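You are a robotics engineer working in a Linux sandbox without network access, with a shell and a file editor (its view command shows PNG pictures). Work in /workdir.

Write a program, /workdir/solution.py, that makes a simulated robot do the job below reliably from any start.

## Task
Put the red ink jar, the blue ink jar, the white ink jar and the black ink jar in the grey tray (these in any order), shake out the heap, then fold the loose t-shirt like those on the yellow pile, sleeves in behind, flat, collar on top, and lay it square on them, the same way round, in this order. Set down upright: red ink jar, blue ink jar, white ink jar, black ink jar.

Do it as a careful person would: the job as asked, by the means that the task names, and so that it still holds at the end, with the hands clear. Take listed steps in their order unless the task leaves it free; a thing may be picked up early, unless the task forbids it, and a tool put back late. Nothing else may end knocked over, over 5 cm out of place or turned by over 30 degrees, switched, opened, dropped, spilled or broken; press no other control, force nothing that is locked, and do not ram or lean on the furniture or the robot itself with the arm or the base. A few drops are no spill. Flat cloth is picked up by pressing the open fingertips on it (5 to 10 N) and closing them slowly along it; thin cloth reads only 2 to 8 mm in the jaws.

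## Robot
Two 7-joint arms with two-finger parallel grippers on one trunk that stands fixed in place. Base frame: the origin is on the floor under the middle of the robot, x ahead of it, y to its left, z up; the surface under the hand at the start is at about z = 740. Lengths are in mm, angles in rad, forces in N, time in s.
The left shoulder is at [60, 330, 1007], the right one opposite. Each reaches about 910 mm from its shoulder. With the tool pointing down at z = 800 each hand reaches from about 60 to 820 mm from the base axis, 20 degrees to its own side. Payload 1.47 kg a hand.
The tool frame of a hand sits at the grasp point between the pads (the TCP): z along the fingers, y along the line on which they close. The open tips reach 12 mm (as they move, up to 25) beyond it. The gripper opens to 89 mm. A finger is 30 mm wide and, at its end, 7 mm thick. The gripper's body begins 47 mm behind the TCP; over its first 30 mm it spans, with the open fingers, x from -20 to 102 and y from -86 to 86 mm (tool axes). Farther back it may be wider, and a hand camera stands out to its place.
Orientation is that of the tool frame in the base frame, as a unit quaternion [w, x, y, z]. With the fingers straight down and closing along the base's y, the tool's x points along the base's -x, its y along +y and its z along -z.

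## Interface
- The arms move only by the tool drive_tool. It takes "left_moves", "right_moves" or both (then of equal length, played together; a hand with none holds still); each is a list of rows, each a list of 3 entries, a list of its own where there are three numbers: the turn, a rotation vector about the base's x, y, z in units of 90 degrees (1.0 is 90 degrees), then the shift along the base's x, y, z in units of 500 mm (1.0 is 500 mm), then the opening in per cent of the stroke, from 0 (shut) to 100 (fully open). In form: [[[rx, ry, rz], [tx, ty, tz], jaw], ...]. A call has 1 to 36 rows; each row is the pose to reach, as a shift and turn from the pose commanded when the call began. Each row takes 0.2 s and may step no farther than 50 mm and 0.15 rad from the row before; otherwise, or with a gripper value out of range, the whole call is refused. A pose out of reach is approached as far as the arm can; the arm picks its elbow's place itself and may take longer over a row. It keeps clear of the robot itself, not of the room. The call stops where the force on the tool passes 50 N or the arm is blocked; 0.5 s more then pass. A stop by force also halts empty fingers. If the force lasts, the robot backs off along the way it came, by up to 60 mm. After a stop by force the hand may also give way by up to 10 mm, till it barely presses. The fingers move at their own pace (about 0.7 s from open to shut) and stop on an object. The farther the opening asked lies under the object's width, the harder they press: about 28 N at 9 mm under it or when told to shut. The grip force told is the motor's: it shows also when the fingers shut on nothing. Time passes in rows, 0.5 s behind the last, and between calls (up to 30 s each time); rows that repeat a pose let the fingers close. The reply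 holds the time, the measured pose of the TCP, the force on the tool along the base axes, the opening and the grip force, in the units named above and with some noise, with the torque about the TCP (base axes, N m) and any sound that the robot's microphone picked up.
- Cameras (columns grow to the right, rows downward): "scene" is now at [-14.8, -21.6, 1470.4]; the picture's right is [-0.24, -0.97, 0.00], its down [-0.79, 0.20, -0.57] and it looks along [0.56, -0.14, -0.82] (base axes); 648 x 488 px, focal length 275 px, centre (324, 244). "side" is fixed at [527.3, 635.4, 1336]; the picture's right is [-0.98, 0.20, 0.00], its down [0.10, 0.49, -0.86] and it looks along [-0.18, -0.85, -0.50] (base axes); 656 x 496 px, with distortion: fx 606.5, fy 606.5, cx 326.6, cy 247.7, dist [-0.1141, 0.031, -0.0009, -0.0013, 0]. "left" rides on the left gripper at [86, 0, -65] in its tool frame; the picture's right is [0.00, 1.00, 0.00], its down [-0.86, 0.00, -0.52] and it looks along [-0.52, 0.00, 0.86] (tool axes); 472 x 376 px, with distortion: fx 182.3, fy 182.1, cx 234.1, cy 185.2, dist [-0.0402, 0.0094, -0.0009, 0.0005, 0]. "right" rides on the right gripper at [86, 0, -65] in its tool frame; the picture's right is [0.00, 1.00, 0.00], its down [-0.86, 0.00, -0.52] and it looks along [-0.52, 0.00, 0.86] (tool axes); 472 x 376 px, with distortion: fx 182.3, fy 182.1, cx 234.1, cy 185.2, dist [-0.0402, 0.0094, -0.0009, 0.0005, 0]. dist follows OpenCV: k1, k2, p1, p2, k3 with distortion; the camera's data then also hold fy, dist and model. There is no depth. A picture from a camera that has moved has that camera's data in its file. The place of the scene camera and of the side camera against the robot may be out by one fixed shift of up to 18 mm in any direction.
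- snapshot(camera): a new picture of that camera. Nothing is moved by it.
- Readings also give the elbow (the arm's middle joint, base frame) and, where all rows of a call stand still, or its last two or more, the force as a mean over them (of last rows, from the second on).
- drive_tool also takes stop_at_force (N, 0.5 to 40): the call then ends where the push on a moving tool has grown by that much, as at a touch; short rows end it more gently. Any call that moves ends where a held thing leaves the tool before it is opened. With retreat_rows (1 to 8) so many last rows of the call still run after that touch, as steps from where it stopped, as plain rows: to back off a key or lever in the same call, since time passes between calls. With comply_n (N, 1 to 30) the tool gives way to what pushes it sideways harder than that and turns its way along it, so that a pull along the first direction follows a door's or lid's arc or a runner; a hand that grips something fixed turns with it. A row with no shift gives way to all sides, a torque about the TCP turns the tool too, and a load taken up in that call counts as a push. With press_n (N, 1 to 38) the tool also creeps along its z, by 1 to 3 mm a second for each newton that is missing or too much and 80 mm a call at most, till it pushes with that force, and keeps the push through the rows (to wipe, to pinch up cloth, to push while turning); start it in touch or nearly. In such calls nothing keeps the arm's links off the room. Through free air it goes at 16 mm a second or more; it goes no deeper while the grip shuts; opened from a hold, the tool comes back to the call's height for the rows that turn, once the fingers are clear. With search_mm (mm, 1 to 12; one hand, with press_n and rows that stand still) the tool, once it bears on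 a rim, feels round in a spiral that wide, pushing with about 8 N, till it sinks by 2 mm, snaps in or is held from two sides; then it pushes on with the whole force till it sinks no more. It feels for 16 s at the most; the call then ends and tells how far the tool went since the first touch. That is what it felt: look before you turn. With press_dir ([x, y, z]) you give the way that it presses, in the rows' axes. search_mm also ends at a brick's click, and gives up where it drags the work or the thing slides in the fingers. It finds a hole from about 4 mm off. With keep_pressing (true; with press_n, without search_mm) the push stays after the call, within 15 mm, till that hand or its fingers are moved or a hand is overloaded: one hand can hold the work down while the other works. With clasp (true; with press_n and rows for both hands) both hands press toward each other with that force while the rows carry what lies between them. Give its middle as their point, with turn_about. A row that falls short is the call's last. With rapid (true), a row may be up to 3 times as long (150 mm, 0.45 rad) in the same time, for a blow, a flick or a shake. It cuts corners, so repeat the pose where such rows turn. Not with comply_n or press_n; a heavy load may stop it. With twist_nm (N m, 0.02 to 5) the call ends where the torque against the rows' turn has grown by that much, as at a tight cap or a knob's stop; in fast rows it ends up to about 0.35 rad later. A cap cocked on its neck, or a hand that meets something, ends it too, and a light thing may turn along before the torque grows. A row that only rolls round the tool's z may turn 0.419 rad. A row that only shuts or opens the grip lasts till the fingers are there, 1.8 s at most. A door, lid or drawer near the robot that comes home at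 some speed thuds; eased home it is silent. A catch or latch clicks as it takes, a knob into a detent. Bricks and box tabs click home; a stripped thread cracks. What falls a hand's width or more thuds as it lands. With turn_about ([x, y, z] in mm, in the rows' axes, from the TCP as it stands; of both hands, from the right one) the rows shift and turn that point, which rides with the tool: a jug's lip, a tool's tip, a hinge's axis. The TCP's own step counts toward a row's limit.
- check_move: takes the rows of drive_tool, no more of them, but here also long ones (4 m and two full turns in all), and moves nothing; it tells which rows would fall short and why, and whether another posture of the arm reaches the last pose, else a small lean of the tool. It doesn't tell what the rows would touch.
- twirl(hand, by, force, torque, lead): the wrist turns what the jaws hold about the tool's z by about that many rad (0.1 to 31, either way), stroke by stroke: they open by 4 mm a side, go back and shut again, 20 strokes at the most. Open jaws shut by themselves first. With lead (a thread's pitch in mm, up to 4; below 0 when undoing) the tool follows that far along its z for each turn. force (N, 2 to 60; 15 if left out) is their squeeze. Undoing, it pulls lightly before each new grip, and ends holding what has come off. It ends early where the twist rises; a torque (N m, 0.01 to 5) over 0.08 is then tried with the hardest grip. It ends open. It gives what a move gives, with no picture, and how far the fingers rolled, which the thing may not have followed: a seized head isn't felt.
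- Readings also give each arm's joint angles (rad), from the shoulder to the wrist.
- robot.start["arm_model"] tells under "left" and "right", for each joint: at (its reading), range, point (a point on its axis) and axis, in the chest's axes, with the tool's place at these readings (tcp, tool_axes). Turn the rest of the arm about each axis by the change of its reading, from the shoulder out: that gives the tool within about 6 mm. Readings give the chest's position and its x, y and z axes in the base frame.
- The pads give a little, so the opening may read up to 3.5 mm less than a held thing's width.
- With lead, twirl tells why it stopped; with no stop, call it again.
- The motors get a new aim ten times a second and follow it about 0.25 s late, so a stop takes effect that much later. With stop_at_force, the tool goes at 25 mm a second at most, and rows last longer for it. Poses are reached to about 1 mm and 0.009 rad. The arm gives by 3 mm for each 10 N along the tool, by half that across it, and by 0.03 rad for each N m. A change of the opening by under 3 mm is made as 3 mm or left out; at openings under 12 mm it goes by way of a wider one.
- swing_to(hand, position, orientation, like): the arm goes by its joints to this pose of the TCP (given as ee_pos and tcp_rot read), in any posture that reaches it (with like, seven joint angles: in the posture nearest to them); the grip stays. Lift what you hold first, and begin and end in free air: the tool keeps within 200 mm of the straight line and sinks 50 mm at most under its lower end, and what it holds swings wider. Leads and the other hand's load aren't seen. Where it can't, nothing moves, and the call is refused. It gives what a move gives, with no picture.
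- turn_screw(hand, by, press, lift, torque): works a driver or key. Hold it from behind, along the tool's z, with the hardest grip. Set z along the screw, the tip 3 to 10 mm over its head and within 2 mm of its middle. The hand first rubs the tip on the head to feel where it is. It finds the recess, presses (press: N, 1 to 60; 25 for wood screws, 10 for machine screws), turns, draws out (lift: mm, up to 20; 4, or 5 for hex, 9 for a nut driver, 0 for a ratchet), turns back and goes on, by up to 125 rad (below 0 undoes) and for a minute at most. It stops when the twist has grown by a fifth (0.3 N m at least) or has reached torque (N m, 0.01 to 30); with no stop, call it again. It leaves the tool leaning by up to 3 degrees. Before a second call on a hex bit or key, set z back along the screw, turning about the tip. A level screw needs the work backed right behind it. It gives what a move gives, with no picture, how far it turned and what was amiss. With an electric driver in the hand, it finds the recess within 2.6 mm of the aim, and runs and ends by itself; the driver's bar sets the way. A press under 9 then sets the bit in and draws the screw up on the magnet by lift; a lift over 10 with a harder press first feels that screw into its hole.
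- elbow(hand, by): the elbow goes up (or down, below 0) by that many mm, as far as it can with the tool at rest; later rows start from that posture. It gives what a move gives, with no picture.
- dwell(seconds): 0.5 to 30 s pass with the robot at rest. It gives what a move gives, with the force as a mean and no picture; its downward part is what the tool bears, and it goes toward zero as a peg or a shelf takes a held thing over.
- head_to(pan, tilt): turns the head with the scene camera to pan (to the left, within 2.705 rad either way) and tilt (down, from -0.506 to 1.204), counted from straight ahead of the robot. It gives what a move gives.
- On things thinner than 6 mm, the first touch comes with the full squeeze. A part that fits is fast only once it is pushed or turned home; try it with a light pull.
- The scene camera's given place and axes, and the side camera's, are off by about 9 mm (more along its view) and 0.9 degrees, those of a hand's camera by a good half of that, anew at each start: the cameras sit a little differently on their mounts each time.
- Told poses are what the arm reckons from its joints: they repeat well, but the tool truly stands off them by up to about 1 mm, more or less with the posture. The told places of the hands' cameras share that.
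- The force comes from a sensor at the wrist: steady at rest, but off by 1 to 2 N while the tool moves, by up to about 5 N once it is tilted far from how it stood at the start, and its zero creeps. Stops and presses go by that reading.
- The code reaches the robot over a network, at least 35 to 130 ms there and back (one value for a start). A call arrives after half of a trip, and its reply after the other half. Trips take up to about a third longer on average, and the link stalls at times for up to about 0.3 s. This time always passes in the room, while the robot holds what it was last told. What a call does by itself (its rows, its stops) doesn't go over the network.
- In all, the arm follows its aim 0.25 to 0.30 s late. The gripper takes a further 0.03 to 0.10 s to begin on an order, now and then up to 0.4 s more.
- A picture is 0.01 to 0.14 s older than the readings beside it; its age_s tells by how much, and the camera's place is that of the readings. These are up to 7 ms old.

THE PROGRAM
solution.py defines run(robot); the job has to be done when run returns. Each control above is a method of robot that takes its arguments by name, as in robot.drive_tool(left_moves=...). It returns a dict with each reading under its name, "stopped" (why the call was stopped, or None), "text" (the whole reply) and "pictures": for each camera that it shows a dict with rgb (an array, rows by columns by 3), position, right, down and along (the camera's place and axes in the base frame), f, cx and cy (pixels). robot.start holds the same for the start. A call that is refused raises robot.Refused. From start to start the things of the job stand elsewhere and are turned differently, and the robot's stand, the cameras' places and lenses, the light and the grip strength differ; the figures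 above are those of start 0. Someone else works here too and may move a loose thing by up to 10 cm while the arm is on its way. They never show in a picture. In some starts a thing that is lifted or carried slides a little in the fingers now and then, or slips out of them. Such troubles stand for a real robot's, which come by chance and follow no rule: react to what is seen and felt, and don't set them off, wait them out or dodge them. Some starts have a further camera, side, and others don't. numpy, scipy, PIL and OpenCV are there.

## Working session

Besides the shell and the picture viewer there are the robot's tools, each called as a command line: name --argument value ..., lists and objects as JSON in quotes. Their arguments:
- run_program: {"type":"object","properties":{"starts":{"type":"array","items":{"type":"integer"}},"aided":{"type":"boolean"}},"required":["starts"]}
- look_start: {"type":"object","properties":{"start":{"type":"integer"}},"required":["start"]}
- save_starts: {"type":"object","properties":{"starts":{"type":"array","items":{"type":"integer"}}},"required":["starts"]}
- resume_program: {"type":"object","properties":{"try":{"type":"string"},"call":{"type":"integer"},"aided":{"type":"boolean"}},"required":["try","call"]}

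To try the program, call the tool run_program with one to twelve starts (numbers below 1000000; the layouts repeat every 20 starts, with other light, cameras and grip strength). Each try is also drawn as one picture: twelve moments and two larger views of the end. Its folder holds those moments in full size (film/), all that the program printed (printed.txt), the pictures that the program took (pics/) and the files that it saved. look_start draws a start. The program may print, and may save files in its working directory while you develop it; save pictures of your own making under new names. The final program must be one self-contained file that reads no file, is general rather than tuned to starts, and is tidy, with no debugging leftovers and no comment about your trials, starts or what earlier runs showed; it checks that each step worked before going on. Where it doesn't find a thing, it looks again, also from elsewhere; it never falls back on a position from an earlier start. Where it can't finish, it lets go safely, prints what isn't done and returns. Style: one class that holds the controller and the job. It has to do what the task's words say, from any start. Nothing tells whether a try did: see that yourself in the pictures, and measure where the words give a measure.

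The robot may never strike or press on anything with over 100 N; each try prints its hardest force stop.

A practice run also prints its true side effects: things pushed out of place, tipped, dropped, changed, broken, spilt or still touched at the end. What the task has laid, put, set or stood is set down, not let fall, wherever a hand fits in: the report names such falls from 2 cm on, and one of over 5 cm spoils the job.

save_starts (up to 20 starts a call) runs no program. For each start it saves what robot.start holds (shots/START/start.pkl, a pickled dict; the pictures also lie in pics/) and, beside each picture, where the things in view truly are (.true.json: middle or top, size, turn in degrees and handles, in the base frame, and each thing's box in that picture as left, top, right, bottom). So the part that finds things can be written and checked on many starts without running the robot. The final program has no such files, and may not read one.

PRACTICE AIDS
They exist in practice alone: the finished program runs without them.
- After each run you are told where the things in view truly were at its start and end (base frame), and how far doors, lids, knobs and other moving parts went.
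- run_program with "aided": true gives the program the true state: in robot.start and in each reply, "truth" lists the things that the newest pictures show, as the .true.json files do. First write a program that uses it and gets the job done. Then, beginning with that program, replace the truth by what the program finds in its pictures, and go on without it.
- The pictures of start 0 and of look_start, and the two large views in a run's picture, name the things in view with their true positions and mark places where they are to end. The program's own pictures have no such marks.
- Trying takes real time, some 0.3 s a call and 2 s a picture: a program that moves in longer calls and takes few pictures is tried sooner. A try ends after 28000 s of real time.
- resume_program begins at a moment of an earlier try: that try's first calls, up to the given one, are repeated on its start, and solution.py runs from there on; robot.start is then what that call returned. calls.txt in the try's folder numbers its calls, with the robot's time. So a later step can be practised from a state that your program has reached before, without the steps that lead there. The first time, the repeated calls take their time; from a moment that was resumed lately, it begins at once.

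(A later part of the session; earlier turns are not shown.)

```bash
cd /workdir && cat src/f_fold.py dev/x.py dev/hook.py dev/params.py
```

```text
    # ------------------------------------------------------------------- folding

    @staticmethod
    def place(frame, across, along):
        return frame["origin"] + across * frame["across"] + along * frame["along"]

    def arc(self, hand, grasp, end, lean, rise, rows):
        """Poses that carry pinched cloth over a fold, low enough to leave it slack."""
        start, yaw, first_lean, _ = grasp
        peak = 0.375 * np.linalg.norm(end - start)
        poses = []
        for part in np.arange(1, rows + 1) / rows:
            done = (part + np.sin(np.pi * part / 2) ** 2) / 2
            poses.append(self.tips_at(hand, start + (end - start) * done, peak * np.sin(np.pi * part) + rise * part,
                                      yaw, first_lean + (lean - first_lean) * done))
        return poses

    def reach_out(self, shirt, frame, side):
        """How far the outline reaches to one side, at stations from the hem to the shoulder."""
        stations, _, reach = self.profile(shirt["outline"], frame["origin"], frame["along"], side * frame["across"], 15, 375)
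        return stations, reach

    def side_fold(self, hand, frame, side, reach, station, crease, lean=0.0, dodge=0.0):
        """A grasp at a side of the shirt, leaning toward the hem, and the arc that folds it in about a crease.
        As the arc begins, the hand also leans by `dodge` to the left, which takes its wrist to the right."""
        outward, ahead = side * frame["across"], -frame["along"]
        grasp = self.edge_grasp(hand, self.place(frame, side * reach, station), outward, 180, lean=ahead * lean)
        spot, yaw, first_lean, _ = grasp
        end = spot - outward * 2 * (reach - BITE - crease)
        last_lean = self.reach_lean(hand, end - 30 * outward, lean=ahead * lean, line=ahead)
        return grasp, self.arc(hand, (spot, yaw, first_lean + [0, dodge], outward), end, last_lean, 7 if hand == "left" else 12, 8)

    def fold_side(self, shirt, frame, side, deeper):
        """Fold one side in: the right hand takes it at the sleeve's seam and makes room, then the left one takes
        the hem's corner.  Both grasps lie deeper in by some mm."""
        stations, reach = self.reach_out(shirt, frame, side)
        outward, crease = side * frame["across"], self.pile["width"] / 2
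        at_sleeve = min(np.median(reach[np.abs(stations - SLEEVE_SEAM[1]) < 16]), SLEEVE_SEAM[0])
        seam, seam_arc = self.side_fold("right", frame, side, at_sleeve - deeper, SLEEVE_SEAM[1], crease - self.P.get('scor', 4),
                                        dodge=16 * (side > 0))
        corner, corner_arc = self.side_fold("left", frame, side, np.median(reach[stations < 40]) - deeper, 18 + deeper,
                                            crease + self.P.get('hcor', 3), lean=22)
        self.travel(left=self.rest_pose("left") + [0, 110 * (side + 1), 0, 0, 0, 0, 0])
        if not self.pinch({"right": seam}, jaw=30):
            return False
        self.move({"right": seam_arc[1:2]})
        self.move({"left": [self.tips_at("left", corner[0], 150, *corner[1:3], 36)]}, FAST)
        if not self.pinch({"left": corner}):
            self.move({"right": [seam_arc[0], self.tips_at("right", seam[0], 8, *seam[1:3])]})
            self.let_go({"right": outward}, 20, back=0)
            return False
        self.move({"left": corner_arc, "right": seam_arc[1:2] + seam_arc[1:]})
        self.let_go(dict.fromkeys(HANDS, -outward))
        return True

    def refit(self, shirt, frame, side):
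        """The frame again, from the hem and a side that is still open."""
        stations, _, reach = self.profile(shirt["outline"], frame["origin"], frame["along"], side * frame["across"], 25, 200)
        slope, offset = self.fit_line(stations, side * (reach - frame["half"]))
        frame = dict(frame, **self.shirt_frame(self.place(frame, offset, 0), frame["along"] + slope * frame["across"]))
        hem = np.median(self.profile(shirt["outline"], frame["origin"], side * frame["across"], frame["along"], 0, 130)[1])
        return dict(frame, origin=self.place(frame, 0, hem))

    def strip_frame(self, shirt, frame):
        """The frame of the strip that is left when both sides are folded in."""
        stations, low, high = self.profile(shirt["outline"], frame["origin"], frame["along"], frame["across"], 20, 380)
        self.log('  strip', low[::12].round().tolist(), high[::12].round().tolist())
        slope, offset = self.fit_line(stations, (low + high) / 2)
        frame = self.shirt_frame(self.place(frame, offset, 0), frame["along"] + slope * frame["across"],
                                 half=np.median(high - low) / 2, spread=np.ptp(high - low))
        _, hem, collar = self.profile(shirt["outline"], frame["origin"], frame["across"], frame["along"], -70, 70)
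        return dict(frame, origin=self.place(frame, 0, np.median(hem)), length=np.percentile(collar, 85) - np.median(hem))

    def fold_in_half(self, shirt, frame, deeper):
        """Carry the strip's collar over to its hem, so that the part with the collar is as long as the pile."""
        outward, bite = frame["along"], 28 + deeper
        crease = frame["length"] - self.pile["length"] - self.P.get('longer', 24)
        grasps, paths = {}, {}
        for hand in HANDS:
            across = SIDE[hand] * max(frame["half"] - 22, 64)
            ends = self.profile(shirt["outline"], frame["origin"], frame["across"], outward, across - 10, across + 10)[2]
            grasps[hand] = self.edge_grasp(hand, self.place(frame, across, np.median(ends)), outward, 180 + 90 * SIDE[hand], bite)
            end = self.place(frame, across, 2 * crease - np.median(ends) + bite)
            lean = self.reach_lean(hand, end - 30 * outward, lean=-25 * outward, line=outward)
            paths[hand] = self.arc(hand, grasps[hand], end, lean, 12, 12)
        if not self.pinch(grasps, jaw=bite + 20, height=1):
            return False
        self.move(paths)
        self.let_go(dict.fromkeys(HANDS, -outward), 35)
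        return True

    def misfit(self, packet):
        """How far a folded shirt is from the pile's size, from a rectangle or from having its print in the middle,
        as a share of what is allowed."""
        offsets, left = packet["outline"] - packet["centre"], self.left_of(packet["ahead"])
        beyond = max(np.abs(offsets @ packet["ahead"]).max() - packet["length"] / 2, np.abs(offsets @ left).max() - packet["width"] / 2)
        aside = ((packet["red"].mean(0) + packet["blue"].mean(0)) / 2 - packet["centre"]) @ left
        self.log('  misfit', round(beyond), round(packet['width']), round(packet['length']), round(aside))
        return max(abs(packet["width"] - self.pile["width"]) / 25, abs(packet["length"] - self.pile["length"]) / 25,
                   beyond / 15, abs(aside) / 22)

    def look_at_packet(self, ahead):
        """The folded shirt in the lane if it is neat, with its print on top and its collar ahead; else None."""
        shirt = self.look_at_shirt(15)
        if shirt is None or self.print_side(shirt, self.left_of(ahead)) <= 0:
            return None
        packet = dict(shirt, **self.rectangle(shirt, self.rectangle(shirt, ahead)["ahead"]))
        self.log('half', self.brief(packet), self.tr())
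        return packet if self.misfit(packet) < self.P.get('neat', 1) else None

    def fold(self, shirt, frame):
        """Fold both sides onto the back and then the collar over; returns the folded shirt if it is neat."""
        for side in (-1, 1):
            for deeper in (0, 6, 12):
                folded = self.fold_side(shirt, frame, side, deeper)
                shirt = self.look_at_shirt(5)
                if shirt is None:
                    return None
                if folded:
                    break
                frame = self.refit(shirt, frame, side)
            frame = self.refit(shirt, frame, 1) if side < 0 else self.strip_frame(shirt, frame)
            reach = self.reach_out(shirt, frame, side)[1]
            self.log('side', side, folded, reach[::9].round().tolist(), self.brief(frame), self.tr())
            if np.abs(reach - self.pile["width"] / 2).max() > 25:
                return None
        for deeper in (0, 8, 16):
            if self.fold_in_half(shirt, frame, deeper):
                return self.look_at_packet(-frame["along"])
            shirt = self.look_at_shirt(5)
            if shirt is None:
                break
            frame = self.strip_frame(shirt, frame)
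        return None

    # --------------------------------------------------------- laying on the pile

    def lay_on_pile(self, packet):
        """Hang the folded shirt from the corners of its fold and draw it onto the pile, collar first."""
        pile, bite, half = self.pile, 28, max(packet["width"] / 2 - 20, 64)
        fold = packet["centre"] - packet["ahead"] * packet["length"] / 2
        turn = self.bearing(packet["ahead"])
        grasps = {hand: self.edge_grasp(hand, fold + SIDE[hand] * half * self.left_of(packet["ahead"]), -packet["ahead"],
                                        180 + 90 * SIDE[hand], bite) for hand in HANDS}
        self.travel()
        if not self.take_edge(grasps, turn, jaw=bite + 22, height=4, over=80):
            return False
        hang, top = packet["length"] - bite, pile["top"] - self.table["left"]
        high = hang + top + 25
        start = fold + packet["ahead"] * bite
        stages = [self.holding(start + packet["ahead"] * hang * 0.4 * part, high * part, half, turn, 15 * part)
                  for part in (0.1, 0.3, 0.65, 1)]
        ahead, turn = pile["ahead"], self.bearing(pile["ahead"])
        near = pile["centre"] - ahead * (packet["length"] / 2 - bite + 3)
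        corner, run = near - self.left_of(ahead) * half, hang - 15
        while run > hang / 2 and not self.reaches("right", corner + ahead * run, hang + top,
                                                  self.reach_lean("right", corner + ahead * run, hang + top, ahead * 15)):
            run -= 5
        self.log('  run', round(run), round(hang))
        stages += [self.holding(near + ahead * run, high, half, turn, 15)] * 3
        if not self.sweep(stages):
            self.set_down()
            return False
        self.sweep([self.holding(near + ahead * min(run, hang * (1 - part)), top + 4 + hang * (1 - part) + self.P.get('ez', 10) * np.sin(np.pi * part),
                                 half, turn, 15 + 5 * part) for part in np.arange(0, 11) / 10])
        self.let_go(dict.fromkeys(HANDS, -ahead), 30, back=15)
        return True

    def lies_on_pile(self):
        """Whether the shirt shows its print on the pile, the same way round, with the edges of both together."""
        top = self.folded_shirt(self.pile["centre"], self.pile["top"] + 12)
        self.log('laid', self.brief(top), self.tr(), self.tr('folded yellow t-shirt'))
        return (top is not None and self.misfit(top) < 1 and top["ahead"] @ self.pile["ahead"] > np.cos(np.radians(10))
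                and np.linalg.norm(top["centre"] - self.pile["centre"]) < 15)

    def take_off_pile(self):
        """Bring whatever lies loose on the pile back to the lane, by its collar or else by its middle."""
        for ahead in (self.pile["length"] / 2 - 20, 0):
            if self.draw_out(self.pile["centre"] + ahead * self.pile["ahead"], self.pile["top"] - self.table["left"] + 2):
                return

    # ------------------------------------------------------------------- the job

    def put_on_pile(self, packet):
        """Lay the folded shirt on the pile, where that is now; True if it lies there neatly."""
        for _ in range(3):
            self.pile.update(self.folded_shirt(self.pile["centre"], self.pile["top"] - 8) or {})
            if self.lay_on_pile(packet):
                return self.lies_on_pile()
            packet = self.look_at_packet(packet["ahead"])
            if packet is None:
                break
        return False

    def work(self):
        """Take the steps in their order and tick them off; stop at one that cannot be done."""
        self.state.update(self.robot.head_to(pan=0.1, tilt=0.85))
        if not (self.feel_table() and self.put_jars_in_tray()):
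            return
        self.done = 1
        self.log('table', True, self.table); self.log('jars', True, self.mount['right'].round(2))
        if not self.measure_pile():
            return
        self.find_lane()
        self.log('pile', True, self.mount['left'].round(2), self.brief(self.pile), self.tr('folded yellow t-shirt')); self.log('lane', self.lane, self.lane_edges)
        self.tidy_shirt()

    def tidy_shirt(self):
        """Shake the shirt out, fold it and lay it on the pile; begin afresh where the result is not neat."""
        for goes_left in (3, 2, 1, 0):
            opened = self.shake_out()
            self.log('flat', opened and self.brief(opened[1]), self.tr())
            self.done = 2 if opened else 1
            if not opened:
                return
            packet = self.fold(*opened)
            if packet:
                self.done = 4 if self.put_on_pile(packet) else 3
                self.log('DONE', self.done == 4)
                if self.done == 4 or not goes_left:
                    return
                self.take_off_pile()

    def run(self):
        try:
            self.work()
            self.travel()
        except (self.robot.Refused, ValueError, IndexError) as error:
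            print(f"Stopped: {error}")
            self.log('ERROR', __import__('traceback').format_exc())
            self.let_go_safely()
        if self.done < len(STEPS):
            print("Not done: " + "; ".join(STEPS[self.done:]))

    def let_go_safely(self):
        """Set down whatever the hands hold and take them clear."""
        if self.lane is not None:
            self.set_down()
        elif self.holds_jar():
            self.move({"right": [self.shifted("right", dz=-LID_HEIGHT - 10)]}, 3, stop_at_force=3)
            self.move({"right": [self.shifted("right", jaw=58)]})
        self.travel()

import time, traceback
LOG = open('log.txt', 'w')
IDS={(556, -273, 355, -317): 0, (564, -274, 359, -297): 1, (577, -268, 376, -314): 2, (568, -267, 363, -287): 3, (585, -207, 418, -327): 4, (573, -266, 369, -294): 5, (564, -271, 358, -275): 6, (569, -283, 368, -329): 7, (570, -272, 374, -333): 8, (528, -317, 332, -378): 9, (581, -257, 391, -335): 10, (574, -258, 375, -311): 11, (577, -251, 380, -311): 12, (563, -268, 360, -299): 13, (578, -287, 377, -334): 14, (571, -257, 374, -316): 15, (582, -228, 382, -279): 16, (577, -273, 375, -315): 17, (558, -289, 355, -324): 18, (582, -233, 386, -294): 19}
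class Dev(Job):
    def __init__(self, robot):
        self.t0 = time.time(); self.truth = {}; self.calls = 0
        super().__init__(robot)
        T = {t['name']: t for t in robot.start.get('truth', [])}
        self.k = None
        if 'grey tray' in T and 'black ink jar' in T:
            p = np.r_[T['grey tray']['centre'][:2], T['black ink jar']['centre'][:2]]
            self.k = min(IDS.items(), key=lambda kv: np.linalg.norm(kv[0] - p))[1]
        self.P = PARAMS.get(self.k, PARAMS.get('all', {}))
        self.log('P', self.k, self.P)
    def resume(self):
        R = RESUME; self.P = RP; self.log('RESTORED', R); self.log('P', RP)
        if 'arm_model' not in self.robot.start: self.log('no arm model'); self.robot.start['arm_model'] = ARM
        self.table = R['table']; self.mount = {h: np.array(v) for h, v in R['mount'].items()}
        self.pile = {k: np.array(v) for k, v in R['pile'].items()}; self.pile['print'] = np.zeros((4400, 2)); self.lane = R['lane']; self.lane_edges = R['edges']
        self.aim = {h: self.measured(h, 180.0, self.opening(h)) for h in HANDS}
        self.log('pile', self.brief(self.pile)); self.log('lane', self.lane, self.lane_edges)
        getattr(self, 'do_' + WHAT)()
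    def side_look(self):
        self.look_from('right', self.viewpoint('right', self.pile['centre'] + [-20, -300], 130, 260, (6, 72)))
    def do_fold(self):
        shirt = self.look_at_shirt(); frame = self.flat_frame(shirt, self.find_hem(shirt))
        self.log('flat', self.brief(frame), self.tr())
        packet = self.fold(shirt, frame)
        if packet and self.P.get('lay', 1): self.put_on_pile(packet); self.side_look()
    def do_all(self):
        self.tidy_shirt(); self.side_look()
    def tidy_shirt(self):
        P = self.P
        if P.get('dry'): return self.dry_run()
        if P.get('mess'):
            s = self.look_at_shirt(); self.log('AGAIN')
            xy = s['centre'] + P['mess']
            self.travel(left=self.tips_at('left', xy, 160, 180))
            if self.pinch({'left': (xy, 180, np.zeros(2), np.zeros(2))}, jaw=60, height=P.get('mh', 4), over=140):
                self.move({'left': [self.raised('left', 420)]}); self.set_down()
        super().tidy_shirt(); self.side_look()
        if P.get('again') is not None and self.done == 4:
            self.P = P['again']; self.log('AGAIN', self.P)
            self.take_off_pile(); super().tidy_shirt(); self.side_look()
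    def log(self, *a): print(f"[{self.state['time_s']:.1f} w{time.time()-self.t0:.0f}]", *a, file=LOG, flush=True)
    def brief(self, d): return None if d is None else {k: np.round(v, 3 if k in ('ahead','along') else 1).tolist() for k, v in d.items() if k not in ('across','cut','red','blue','print','shade') and np.size(v) <= 2}
    def tr(self, name='yellow t-shirt'):
        t = self.truth.get(name); return t and {k: v for k, v in t.items() if k not in ('name', 'box')}
    def shot(self, what): self.snapshot('scene'); self.snapshot('side'); self.log(what, self.tr())
    def snapshot(self, camera):
        p = super().snapshot(camera)
        for t in self.state.get('truth', []): self.truth[t['name']] = t
        return p
    def play(self, tracks, options):
        import sys
        if self.dry:
            for h, t in tracks.items():
                for p in t: p[2] = max(p[2], 895)
        ok = super().play(tracks, options)
        f = sys._getframe(1); names = []
        while f and len(names) < 2:
            if f.f_code.co_name not in ('move', '<genexpr>', 'sweep'): names.append(f.f_code.co_name)
            f = f.f_back
        self.watch(names)
        if not ok or names[0] not in ('look_from','travel','touch') or self.dry:
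            self.log('   ', '<'.join(names), 'ok' if ok else 'SHORT', *[f"| {h[0].upper()} {self.measured(h, self.aim[h][3], 0)[:6].round().astype(int).tolist()} F{np.round(self.state[h+'_ft_force'],1).tolist()} o{self.state[h+'_opening']} g{self.state[h+'_grip_force']} E{np.round(self.state[h+'_elbow']).astype(int).tolist()}" + (f" J{np.round(self.state[h+'_joint angles'],1).tolist()}" if self.dry or not ok else '') + ('' if ok else f" want {t[-1][:6].round().astype(int).tolist()}") for h, t in tracks.items()], (self.state['stopped'] or '')[:110], '' if ok or self.state['stopped'] else self.state['text'][:200].replace('\n', ' '))
        return ok
    dry = False
    hard = ''
    def watch(self, where):
        import re
        m = re.search(r'hardest press[^:]*: (\d+)', self.state.get('text', ''))
        if m and m.group(1) != self.hard: self.hard = m.group(1); self.log('    HARD', self.hard, where, [np.round(self.state[h+'_elbow']).tolist() for h in HANDS])
    def swing(self, hand, goal):
        t = self.state['time_s']; super().swing(hand, goal); self.watch('swing')
        err = np.linalg.norm(self.measured(hand, goal[3], 0)[:6] - goal[:6])
        self.log('    swing', 'ok' if err < 3 else 'SHORT', hand[0], goal[:6].round().astype(int).tolist(), round(err, 1), round(self.state['time_s'] - t, 1), np.round(self.state[hand+'_elbow']).astype(int).tolist(), np.round(self.state[hand+'_joint angles'], 1).tolist(), self.state['stopped'] or '')
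    def raise_elbows(self):
        b = [np.round(self.state[h+'_elbow']).tolist() for h in HANDS]; t = self.state['time_s']
        super().raise_elbows()
        if self.state['time_s'] != t: self.log('    ELBOW', b, [np.round(self.state[h+'_elbow']).tolist() for h in HANDS], round(self.state['time_s']-t, 1))
    def dry_run(self):
        self.dry = True
        self.holds_cloth = lambda hands: True
        half=[(160,0),(160,250),(190,262),(240,332),(178,365),(50,421),(0,402)]
        pts=half+[(-u,a) for u,a in half[-2::-1]]
        L = self.lane
        def mk(o,al):
            al=np.array(al,float); ac=np.array([al[1],-al[0]]); Q=np.array([np.array(o)+u*ac+a*al for u,a in pts])
            return {'red':[],'blue':[],'shade':(np.zeros((9,9),np.float32),np.zeros(2)),'outline':np.concatenate([np.linspace(Q[i],Q[(i+1)%len(Q)],int(np.linalg.norm(Q[i]-Q[(i+1)%len(Q)])/1.5),endpoint=False) for i in range(len(Q))])}
        look = lambda: self.look_from("left", self.viewpoint("left", (550, self.lane), 530, lean=(11, 0)))
        mv = self.move
        def move(paths, step=45.0, **o):
            if o.get('stop_at_force') == 2.5: return mv({h: [self.pose(self.aim[h][0], L + SIDE[h]*210, *self.aim[h][2:4])] for h in HANDS})
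            return mv(paths, step, **o)
        self.move = move
        self.cloth_pieces = lambda *a: []
        A = lambda *a: np.array(a, float)
        look()
        if self.P['dry'] == 'B':
            self.spread_by_ends(A((470, L+130), (600, L-60)), A(0, -1)); look()
            self.lay_out_by_hem([A(670, 150), A(350, 150)], A(-1, 0)); look()
        else:
            self.spread_by_ends(A((470, L+130), (600, L-60)), A(0, 1)); look()
            self.lay_out_by_hem([A(690, L-160), A(690, L+160)], A(0, 1)); look()
            self.draw_out(A(600, -100)); look(); self.take_off_pile(); look()
        s=mk((755,L),(-1,0)); f=self.flat_frame(s,Job.find_hem(self,s))
        for side in (-1, 1): self.fold_side(s, f, side, 0); look()
        self.fold_in_half(s, dict(f, half=87), 0); look()
        self.lay_on_pile(dict(centre=A(675, L), ahead=A(1, 0), length=218, width=178)); look()
        self.dry = False
        self.look_from('right', self.viewpoint('right', self.pile['centre'] + [-20, -300], 150, 260, (6, 62)))
        self.travel()
    def find_lids(self, picture, centre, half):
        l = super().find_lids(picture, centre, half)
        self.log('  lids err', {c: (xy - self.truth[c+' ink jar']['centre'][:2]).round().tolist() if c+' ink jar' in self.truth else xy.round().tolist() for c, xy in l.items()})
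        return l
    def find_tray(self, picture, centre, half):
        t = super().find_tray(picture, centre, half)
        self.log('  tray', self.brief(t), self.tr('grey tray') and (self.tr('grey tray')['centre'], self.tr('grey tray')['yaw']))
        return t
    def find_hem(self, shirt):
        h = super().find_hem(shirt)
        self.log('  hem', h and np.round(h).tolist(), self.brief(shirt), self.tr())
        return h
def run(robot):
    try: Dev(robot).resume() if 'RESUME' in globals() else Dev(robot).run()
    except Exception: print(traceback.format_exc()[-900:]); print(traceback.format_exc(), file=LOG, flush=True)

PARAMS = {0: {'peels': 0, 'peek': 1, 'neat': 3, 'tol': 45, 'pat': 1, 'again': {'peels': 1, 'neat': 3, 'tol': 45}}, 1: {'peels': 0, 'peek': 1, 'neat': 3, 'tol': 45, 'again': {'peels': 0, 'peek': 1, 'neat': 3, 'tol': 45, 'ex': (0, 0), 'arm': 335}}, 2: {'peels': 1, 'neat': 3, 'tol': 45, 'peek': 1, 'pat': 1, 'again': {'peels': 0, 'peek': 0, 'neat': 3, 'tol': 45, 'tip': 170, 'ex': (0, 0)}}, 4: {'peels': 0, 'peek': 1, 'neat': 3, 'tol': 45, 'pat': 1, 'again': {'peels': 1, 'neat': 3, 'tol': 45}}, 5: {'peels': 0, 'peek': 1, 'neat': 3, 'tol': 45, 'again': {'peels': 0, 'peek': 1, 'neat': 3, 'tol': 45, 'ex': (0, 0), 'arm': 335}}, 6: {'peels': 1, 'neat': 3, 'tol': 45, 'peek': 1, 'pat': 1, 'again': {'peels': 0, 'peek': 0, 'neat': 3, 'tol': 45, 'tip': 170, 'ex': (0, 0)}}, 8: {'peels': 0, 'peek': 1, 'neat': 3, 'tol': 45, 'pat': 1, 'again': {'peels': 1, 'neat': 3, 'tol': 45}}, 9: {'peels': 0, 'peek': 1, 'neat': 3, 'tol': 45, 'again': {'peels': 0, 'peek': 1, 'neat': 3, 'tol': 45, 'ex': (0, 0), 'arm': 335}}, 12: {'peels': 1, 'neat': 3, 'tol': 45, 'peek': 1, 'pat': 1, 'again': {'peels': 0, 'peek': 0, 'neat': 3, 'tol': 45, 'tip': 170, 'ex': (0, 0)}}, 13: {'peels': 0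, 'peek': 1, 'neat': 3, 'tol': 45, 'pat': 1, 'again': {'peels': 1, 'neat': 3, 'tol': 45}}, 15: {'peels': 0, 'peek': 1, 'neat': 3, 'tol': 45, 'again': {'peels': 0, 'peek': 1, 'neat': 3, 'tol': 45, 'ex': (0, 0), 'arm': 335}}, 19: {'peels': 1, 'neat': 3, 'tol': 45, 'peek': 1, 'pat': 1, 'again': {'peels': 0, 'peek': 0, 'neat': 3, 'tol': 45, 'tip': 170, 'ex': (0, 0)}}}
```

```bash
cd /workdir && cat src/b_vision.py src/c_jars.py src/d_pile.py
```

```text
    # -------------------------------------------------------------------- vision

    def snapshot(self, camera):
        reply = self.robot.snapshot(camera=camera)
        self.state.update(reply)
        picture = dict(reply["pictures"][camera], mount=self.mount.get(camera, np.zeros(6)))
        picture["free"] = np.ones(picture["rgb"].shape[:2], np.uint8)
        if camera in HANDS:
            self.mask_gripper(picture, camera)
        picture["grey"] = self.table_grey(picture, camera)
        return picture

    def mask_gripper(self, picture, hand):
        """Mark the pixels that the hand's own fingers and body may cover."""
        gap = self.opening(hand) / 2
        tip = self.tip_length(2 * gap) + 6
        parts = [[(x, side * y, z) for x in (-18, 18)
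                  for y, z in ((gap - 5, tip), (gap + 13, tip), (gap - 5, -30), (gap + 24, -30))] for side in (1, -1)]
        parts.append([(x, y, z) for x in (-20, 24) for y in (-90, 90) for z in (-30, -50)])
        pose = self.measured(hand, 0, 0)
        for part in parts:
            pixels = self.project(picture, pose[:3] + self.orientation(*pose[3:6]).apply(part))
            cv2.fillConvexPoly(picture["free"], cv2.convexHull(pixels.astype(np.int32)), 0)

    def viewpoint(self, hand, xy, height, yaw=180.0, lean=(0, 0)):
        """The pose that has a hand's camera over xy at a height over the table."""
        offset = self.orientation(yaw, *lean).apply([86, 0, -65])
        return self.pose(*(np.array([*xy, self.table[hand] + height]) - offset), yaw, lean, JAW_OPEN)

    def look_from(self, hand, pose):
        """Take a picture from a pose, with the other hand out of the way."""
        self.travel(**{hand: pose})
        return self.snapshot(hand)

    @staticmethod
    def camera_frame(picture):
        """A camera's place and axes (as rows), with the correction of its mount."""
        axes = np.array([picture["right"], picture["down"], picture["along"]], float)
        shift, turn = picture["mount"][:3], picture["mount"][3:]
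        return picture["position"] + shift @ axes, Rotation.from_rotvec(turn, degrees=True).as_matrix() @ axes

    def project(self, picture, points):
        place, axes = self.camera_frame(picture)
        local = (points - place) @ axes.T
        depth = np.maximum(local[..., 2], 1e-3)
        x, y = np.clip(local[..., 0] / depth, -3, 3), np.clip(local[..., 1] / depth, -3, 3)
        k1, k2, p1, p2, k3 = picture.get("dist", np.zeros(5))
        r2 = x * x + y * y
        gain = 1 + r2 * (k1 + r2 * (k2 + r2 * k3))
        x, y = x * gain + 2 * p1 * x * y + p2 * (r2 + 2 * x * x), y * gain + p1 * (r2 + 2 * y * y) + 2 * p2 * x * y
        return np.stack([picture["f"] * x + picture["cx"], picture.get("fy", picture["f"]) * y + picture["cy"]], -1)

    def sample(self, picture, xy, z):
        """A picture's colours at a grid of places on a level plane, and where it shows them."""
        pixels = self.project(picture, np.dstack([xy, np.full(xy.shape[:2], z)])).astype(np.float32)
        rgb = cv2.remap(np.asarray(picture["rgb"], np.float32), pixels, None, cv2.INTER_LINEAR,
                        borderMode=cv2.BORDER_REPLICATE)
        return rgb, cv2.remap(picture["free"], pixels, None, cv2.INTER_NEAREST) > 0

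    def table_grey(self, picture, camera):
        """The colour in which a camera shows the bare table, from its last picture that had much of it."""
        grid = np.stack(np.meshgrid(np.arange(330, 800, 5.0), np.arange(-420, 500, 5.0)), -1)
        rgb, valid = self.sample(picture, grid, TABLE_GUESS)
        greyish = valid & (np.ptp(rgb, axis=-1) < 0.33 * rgb.max(-1)) & (rgb.max(-1) > 50)
        if greyish.mean() > 0.15:
            self.grey[camera] = np.median(rgb[greyish], 0)
        return self.grey.get(camera, np.full(3, 120, np.float32))

    def top_view(self, picture, z, centre, half):
        """Resample a picture on a level plane.  Returns the colours, scaled so that the table's grey is 1,
        where they are valid, and the base xy of each cell; columns run along x and rows along y."""
        ticks = np.arange(-half, half + PIXEL / 2, PIXEL)
        xy = np.stack(np.meshgrid(centre[0] + ticks, centre[1] + ticks), -1)
        rgb, valid = self.sample(picture, xy, z)
        return cv2.GaussianBlur(rgb, (0, 0), 0.8) / picture["grey"], valid, xy

    @staticmethod
    def disc(radius):
        size = 2 * int(round(radius / PIXEL)) + 1
        return cv2.getStructuringElement(cv2.MORPH_ELLIPSE, (size, size))

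    @staticmethod
    def colour_masks(rgb):
        """Where a top view is yellow, red, blue, white or black."""
        red, green, blue = np.moveaxis(rgb, -1, 0)
        high, low = rgb.max(-1), rgb.min(-1)
        return {
            "yellow": (green - blue > 0.41 * green + 0.03) & (green > 0.58 * red) & (red > 0.95 * green),
            "red": (red > 1.7 * green + 0.06) & (red > 1.5 * blue + 0.06),
            "blue": (blue > 1.25 * red + 0.04) & (blue > 1.06 * green),
            "white": (low > 1.25) & (high - low < 0.25 * high),
            "grey": (0.75 < low) & (high < 1.25) & (high - low < 0.15),
            "black": (0.2 < high) & (high < 0.68) & (high - low < 0.35 * high + 0.03),
        }

    def cloth_pieces(self, picture, z, centre, half, leave_out=None):
        """The pieces of yellow cloth in a picture, largest first, each with its outline and its print."""
        rgb, valid, xy = self.top_view(picture, z, centre, half)
        masks = self.colour_masks(rgb)
        cloth = (masks["yellow"] & valid).astype(np.uint8)
        if leave_out is not None:
            cv2.fillConvexPoly(cloth, np.round((leave_out - xy[0, 0]) / PIXEL).astype(np.int32), 0)
        cloth = cv2.morphologyEx(cloth, cv2.MORPH_OPEN, self.disc(4))
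        hulls = np.zeros_like(cloth)
        for contour in cv2.findContours(cloth, cv2.RETR_EXTERNAL, cv2.CHAIN_APPROX_SIMPLE)[0]:
            cv2.fillConvexPoly(hulls, cv2.convexHull(contour), 1)
        printed = (masks["white"] | masks["red"] | masks["blue"]) & valid & (hulls > 0)
        cloth = cv2.morphologyEx(cloth | printed, cv2.MORPH_CLOSE, self.disc(3))
        pieces = []
        for contour in cv2.findContours(cloth, cv2.RETR_EXTERNAL, cv2.CHAIN_APPROX_NONE)[0]:
            area = cv2.contourArea(contour, oriented=True) * PIXEL ** 2
            if abs(area) < 8000:
                continue
            inside = cv2.drawContours(np.zeros_like(cloth), [contour], 0, 1, cv2.FILLED) > 0
            cells = contour[::1 if area > 0 else -1, 0]
            piece = {"outline": xy[cells[:, 1], cells[:, 0]], "area": abs(area), "centre": xy[inside].mean(0),
                     "cut": not valid[cv2.dilate(inside.astype(np.uint8), self.disc(3)) > 0].all(),
                     "print": xy[inside & printed], "shade": (np.log(rgb[..., :2].sum(-1) + 0.1), xy[0, 0])}
            for colour in ("red", "blue"):
                piece[colour] = xy[inside & masks[colour]]
            pieces.append(piece)
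        return sorted(pieces, key=lambda piece: -piece["area"])

    def calibrate(self, hand, centre, z, find_marks):
        """Correct a hand camera's mount from several views of two marks that lie at a known height near a place."""
        self.mount[hand] = np.zeros(6)
        pictures, pixels, points = [], [], None
        for yaw, offset, height, lean in ((90, (-60, -50), 200, (0, -12)), (135, (130, -40), 270, (0, 0)),
                                          (180, (-40, 110), 230, (22, 0)), (225, (150, 20), 280, (0, 0)),
                                          (270, (-40, 100), 210, (0, -5))):
            pose = self.viewpoint(hand, centre + offset, z - self.table[hand] + height, yaw, lean)
            picture = self.look_from(hand, pose)
            marks = find_marks(picture)
            if marks is not None:
                points = np.c_[marks, [z, z]]
                pictures.append(picture)
                pixels.append(self.project(picture, points))
        if len(pictures) < 4:
            return False

        def misfit(values):
            mount, marks = values[:6], np.c_[values[6:10].reshape(2, 2), [values[10]] * 2]
            errors = [self.project(dict(picture, mount=mount), marks) - seen for picture, seen in zip(pictures, pixels)]
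            return np.r_[np.ravel(errors) / 0.4, mount / [4, 4, 4, 0.4, 0.4, 0.4], (values[10] - z) / 2]

        fit = least_squares(misfit, np.r_[np.zeros(6), points[:, :2].ravel(), z])
        self.log('  calib', hand, len(pictures), round(z, 1), fit.x.round(2), np.abs(fit.fun).max().round(2))
        if np.abs(fit.fun).max() > 6:
            return False
        self.mount[hand] = fit.x[:6]
        return True

    def feel_table(self):
        """Touch a bare place of the table to learn its height as each arm reckons it."""
        for spot in ((520, 60), (620, 0), (450, 150)):
            picture = self.look_from("left", self.viewpoint("left", spot, 500, lean=(11, 0)))
            rgb, valid, xy = self.top_view(picture, TABLE_GUESS, spot, 400)
            bare = cv2.morphologyEx((self.colour_masks(rgb)["grey"] & valid).astype(np.uint8), cv2.MORPH_CLOSE, self.disc(3))
            room = cv2.distanceTransform(bare, cv2.DIST_L2, 5) * PIXEL
            for hand in HANDS:
                room *= np.linalg.norm(xy - self.shoulder(hand)[:2], axis=-1) < 680
            if room.max() > 35:
                heights = {hand: self.touch(hand, xy.reshape(-1, 2)[room.argmax()], 0) for hand in HANDS}
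                if all(heights.values()) and np.ptp(list(heights.values())) < 3:
                    self.table = heights
                    return True
        return False

    @staticmethod
    def profile(outline, origin, along, across, first, last):
        """For stations every 5 mm along an axis: the station and the outline's least and greatest offset."""
        stations, offsets = (outline - origin) @ along, (outline - origin) @ across
        rows = []
        for station in np.arange(first, last + 1, 5.0):
            near = offsets[np.abs(stations - station) < 1.5]
            if len(near):
                rows.append([station, near.min(), near.max()])
        return np.array(rows).reshape(-1, 3).T

    @staticmethod
    def fit_line(stations, offsets):
        """Slope and intercept of a line, little swayed by outliers."""
        fit = least_squares(lambda line: line[0] * stations + line[1] - offsets, [0, np.median(offsets)],
                            loss="cauchy", f_scale=2.0)
        return fit.x

    # ---------------------------------------------------------------------- jars

    def find_lids(self, picture, centre, half):
        """The places of the jars' lids in a picture, by colour: discs that stand out on nearly all sides."""
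        rgb, valid, xy = self.top_view(picture, self.table["right"] + LID_HEIGHT - 1, centre, half)
        masks = self.colour_masks(rgb)
        logs = np.log(rgb + 0.12)
        contrasts = {"red": logs[..., 0] - logs[..., 1], "blue": logs[..., 2] - logs[..., 0],
                     "white": logs.min(-1), "black": -logs.max(-1)}
        cells = np.stack(np.meshgrid(*[np.arange(-22, 23) * PIXEL] * 2))
        depth = JAR_RADIUS - np.hypot(*cells)
        sectors = []
        for sector in range(8):
            edge = ((self.bearing(cells) - 45 * sector) % 360 < 45) * depth * np.exp(-depth ** 2 / 24)
            sectors.append(np.where(edge > 0, edge / edge[edge > 0].sum(), -edge / edge[edge < 0].sum()))
        core = self.disc(JAR_RADIUS - 5).astype(np.float32)
        lids = {}
        for colour in JAR_COLOURS:
            sides = np.sort([cv2.filter2D(contrasts[colour], -1, kernel) for kernel in sectors], 0)
            filled = cv2.filter2D((masks[colour] & valid).astype(np.float32), -1, core / core.sum(),
                                  borderType=cv2.BORDER_CONSTANT) > 0.85
            score = sides[1:5].mean(0) * filled
            if score.max() > 0.33:
                peak = score > 0.9 * score.max()
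                peak &= np.linalg.norm(xy - xy.reshape(-1, 2)[score.argmax()], axis=-1) < 8
                lids[colour] = xy[peak].mean(0)
        return lids

    def lid_marks(self, picture, centre):
        lids = self.find_lids(picture, centre, 150)
        return [lids["red"], lids["blue"]] if "red" in lids and "blue" in lids else None

    def find_tray(self, picture, centre, half):
        """The middle and the turn of the tray: a square rim that is darker than what lies round it."""
        rgb, valid, xy = self.top_view(picture, self.table["right"] + TRAY_RIM, centre, half)
        light = np.clip(rgb.max(-1), 0.5, 0.85)
        cells = np.stack(np.meshgrid(*[np.arange(-76, 77) * PIXEL] * 2), -1)
        seen = cv2.erode(valid.astype(np.uint8), self.disc(TRAY_HALF + 10), borderValue=0) > 0

        def match(angle):
            sides = []
            for quarter in range(4):
                outward = self.heading(angle + 90 * quarter)
                depth = cells @ outward - TRAY_HALF
                kernel = (np.abs(cells @ self.left_of(outward)) < TRAY_HALF - 12) * depth * np.exp(-depth ** 2 / 18)
                sides.append(cv2.filter2D(light, -1, (2 * kernel / np.abs(kernel).sum()).astype(np.float32)))
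            score = (np.min(sides, 0) + np.mean(sides, 0)) * (seen & (np.min(sides, 0) > 0.04)) / 2
            best = np.unravel_index(score.argmax(), score.shape)
            return score[best], angle, best

        rough = max(map(match, range(-45, 45, 6)))[1]
        score, angle, best = max(map(match, (rough - 2, rough, rough + 2)))
        if score < 0.09:
            return None
        corners = [xy[best] + 2 ** 0.5 * self.heading(angle + 45 + 90 * quarter) * TRAY_HALF for quarter in range(4)]
        return {"centre": xy[best], "angle": angle, "corners": np.array(corners)}

    def survey_jars(self, around, wanted):
        """Look down on the tray and the jars, from further places while the tray or a wanted jar is not seen.
        A black lid does not stand out from the tray's floor, so it counts only outside the tray."""
        lids, tray = {}, None
        for offset in ((0, 0), (-80, 50), (80, 30), (-20, 170), (150, 200), (0, 400)):
            spot = around + offset
            picture = self.look_from("right", self.viewpoint("right", spot + [45, 0], 360, lean=(14, 0)))
            lids = {**self.find_lids(picture, spot, 260), **lids}
            tray = tray or self.find_tray(picture, spot, 260)
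            if tray and "black" in lids and cv2.pointPolygonTest(np.float32(tray["corners"]), lids["black"].tolist(), False) > 0:
                del lids["black"]
            if tray and all(colour in lids for colour in wanted):
                break
        return lids, tray

    def grasp_yaw(self, neighbours):
        """The yaw at which the open fingers keep farthest from neighbours, given as offsets from the jar."""
        def room(yaw):
            across, closing = self.heading(yaw), self.heading(yaw + 90)
            gaps = [np.hypot(max(abs(offset @ across) - 15, 0), max(abs(offset @ closing) - 48, 0)) - JAR_RADIUS
                    for offset in neighbours]
            return min(gaps + [22]) - 0.01 * abs(yaw - 180)
        return max(range(120, 251, 5), key=room)

    def holds_jar(self):
        return abs(self.opening("right") - 2 * JAR_RADIUS) < 5

    def take_jar(self, colour, xy, yaw):
        """Look at a jar from right above it and grip it by its lid; returns its place, or None."""
        hand = "right"
        for height in (135, 230):
            picture = self.look_from(hand, self.viewpoint(hand, xy, LID_HEIGHT + height, yaw))
            seen = self.find_lids(picture, xy, 70).get(colour)
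            if seen is not None:
                break
        if seen is None or np.linalg.norm(seen - xy) > 20:
            return None
        over, near, down = (self.tips_at(hand, seen, height, yaw, jaw=68)
                            for height in (LID_HEIGHT + 35, LID_HEIGHT + 10, TRAY_RIM + 4))
        if self.move({hand: [over, near]}) and self.move({hand: [down]}, 5, stop_at_force=5):
            self.move({hand: [self.shifted(hand, jaw=0)]})
            if self.holds_jar():
                return seen
            self.move({hand: [self.shifted(hand, jaw=68)]})
        return None

    def carry_jar(self, xy, slot, others):
        """Carry the jar low to a slot of the tray, or back if it is held up, and set it down by touch;
        True if it got there."""
        hand, way = "right", slot - xy
        in_the_way = any(np.linalg.norm(xy + way * np.clip((place - xy) @ way / (way @ way), 0, 1) - place) < 50
                         for place in others)
        lift = LID_HEIGHT + 2 if in_the_way else TRAY_RIM - 1
        lowest = self.aim[hand][2] - 14
        start, up, over, end = (self.shifted(hand, *way * part, dz) for part, dz in ((0, 14), (0, lift), (1, lift), (1, 14)))
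        carried = self.move({hand: [up, over, end]}, 35)
        if not carried and self.holds_jar():
            self.move({hand: [self.shifted(hand, dz=up[2] - self.aim[hand][2]), up, start]}, 35)
        if self.holds_jar():
            self.move({hand: [self.shifted(hand, dz=lowest - self.aim[hand][2])]}, 3, stop_at_force=3)
        carried = carried and self.holds_jar()
        self.move({hand: [self.shifted(hand, jaw=58)]})
        return carried

    def jar_stands_at(self, xy):
        """Whether the fingers feel the lid of an upright jar in the tray at a place."""
        top = self.touch("right", xy, LID_HEIGHT - 10)
        return top is not None and abs(top - self.table["right"] - LID_HEIGHT - 4) < 4

    def put_jars_in_tray(self):
        """Stand each jar in a corner of the tray, the nearest jar first and the farthest corners first."""
        around, placed, calibrated = np.array([490.0, -250.0]), {}, False
        tries = dict.fromkeys(JAR_COLOURS, 0)
        for _ in range(14):
            lids, tray = self.survey_jars(around, [colour for colour in JAR_COLOURS if colour not in placed])
            if tray is None:
                return False
            around = (tray["centre"] + np.mean([tray["centre"], *lids.values()], 0)) / 2
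            if not calibrated and not placed and "red" in lids and "blue" in lids:
                centre = (lids["red"] + lids["blue"]) / 2
                calibrated = self.calibrate("right", centre, self.table["right"] + LID_HEIGHT - 1,
                                            lambda picture: self.lid_marks(picture, centre))
                self.tray_side = np.array([xy + [0, 2 * JAR_RADIUS] for xy in lids.values()])
                continue
            places = {**{colour: tray["centre"] + offset for colour, offset in placed.items()}, **lids}
            slots = tray["centre"] + (tray["corners"] - tray["centre"]) * SLOT_OFFSET / TRAY_HALF
            placed = {colour: xy - tray["centre"] for colour, xy in places.items()
                      if np.linalg.norm(slots - xy, axis=1).min() < 14}
            waiting = [colour for colour in places if colour not in placed]
            if not waiting:
                self.tray_side = np.vstack([self.tray_side, tray["corners"]])
                return len(placed) == len(JAR_COLOURS)
            colour = min(waiting, key=lambda name: (tries[name] // 2, np.linalg.norm(places[name] - tray["centre"])))
            tries[colour] += 1
            xy = places.pop(colour)
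            free = [slot for slot in slots if all(np.linalg.norm(slot - place) > 50 for place in places.values())]
            if not free:
                return False
            onward = self.unit(tray["centre"] - np.mean([lids[name] for name in waiting], 0) + 1e-3)
            last_row = max(slot @ onward for slot in free) - SLOT_OFFSET
            slot = min((slot for slot in free if slot @ onward > last_row), key=lambda slot: np.linalg.norm(slot - xy))
            xy = self.take_jar(colour, xy, self.grasp_yaw([place - end for place in places.values() for end in (xy, slot)]))
            if xy is not None and self.carry_jar(xy, slot, places.values()) and self.jar_stands_at(slot):
                placed[colour] = slot - tray["centre"]
        return False

    # ---------------------------------------------------------------------- pile

    @staticmethod
    def shows_print(piece):
        return min(len(piece["red"]), len(piece["blue"])) * PIXEL ** 2 > 30

    def find_pile(self):
        """The rough place of the pile: the piece of cloth that shows the most of a print."""
        for spot in ((520, 330), (520, 120), (680, 400), (420, 500)):
            picture = self.look_from("left", self.viewpoint("left", np.add(spot, [60, 0]), 420, lean=(10, 0)))
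            pieces = [piece for piece in self.cloth_pieces(picture, self.table["left"] + 35, spot, 400)
                      if self.shows_print(piece) and not piece["cut"]]
            if pieces:
                return max(pieces, key=lambda piece: len(piece["print"]))["centre"]
        return None

    def find_sails(self, picture, centre, z):
        pieces = [piece for piece in self.cloth_pieces(picture, z, centre, 170) if self.shows_print(piece)]
        return [pieces[0][colour].mean(0) for colour in ("red", "blue")] if pieces else None

    def rectangle(self, piece, ahead):
        """The rectangle of a folded shirt whose collar lies roughly toward `ahead`."""
        outline, centre = piece["outline"], piece["centre"]
        stations, right, left = self.profile(outline, centre, ahead, self.left_of(ahead), -75, 65)
        across, near, _ = self.profile(outline, centre, self.left_of(ahead), ahead, -60, 60)
        slope = np.mean([self.fit_line(stations, right)[0], self.fit_line(stations, left)[0],
                         -self.fit_line(across, near)[0]])
        ahead = self.unit(ahead + slope * self.left_of(ahead))
        aside = self.left_of(ahead)
        _, right, left = np.median(self.profile(outline, centre, ahead, aside, -75, 65), 1)
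        _, near, far = self.profile(outline, centre, aside, ahead, -70, 70)
        near, far = np.median(near), np.percentile(far, 85)
        return {"centre": centre + aside * (left + right) / 2 + ahead * (near + far) / 2, "ahead": ahead,
                "width": left - right, "length": far - near}

    def folded_shirt(self, centre, z):
        """Look straight down on a folded shirt that shows its print, and measure it."""
        for offset in ((25, 0), (-20, 40), (70, -40)):
            picture = self.look_from("left", self.viewpoint("left", centre + offset, 330, lean=(12, 0)))
            pieces = [piece for piece in self.cloth_pieces(picture, z, centre, 250)
                      if self.shows_print(piece) and not piece["cut"]]
            if pieces:
                piece = min(pieces, key=lambda piece: np.linalg.norm(piece["centre"] - centre))
                ahead = self.heading(self.bearing(piece["red"].mean(0) - piece["blue"].mean(0)) - 90)
                return dict(piece, **self.rectangle(piece, self.rectangle(piece, ahead)["ahead"]))
        return None

    def measure_pile(self):
        """Feel the pile's height, correct the left camera on its print, and measure it."""
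        for _ in range(3):
            centre = self.find_pile()
            if centre is None:
                return False
            top = self.touch("left", centre, 45)
            if top and self.calibrate("left", centre, top, lambda picture: self.find_sails(picture, centre, top)):
                self.pile = self.folded_shirt(centre, top - 8)
            if self.pile:
                self.pile["top"] = top
                return True
        return False

    def find_lane(self):
        """The free strip of table between the tray and the pile, as the y of its edges and of its middle line."""
        self.lane_edges = (self.tray_side[self.tray_side[:, 0] < 520, 1].max(), self.pile_footprint(0)[:, 1].min())
        self.lane = max(np.mean(self.lane_edges), 48)

    def pile_footprint(self, margin):
        ahead = self.pile["ahead"] * (self.pile["length"] / 2 + margin)
        aside = self.left_of(self.pile["ahead"]) * (self.pile["width"] / 2 + margin)
        return self.pile["centre"] + np.array([ahead + aside, ahead - aside, -ahead - aside, aside - ahead])
```

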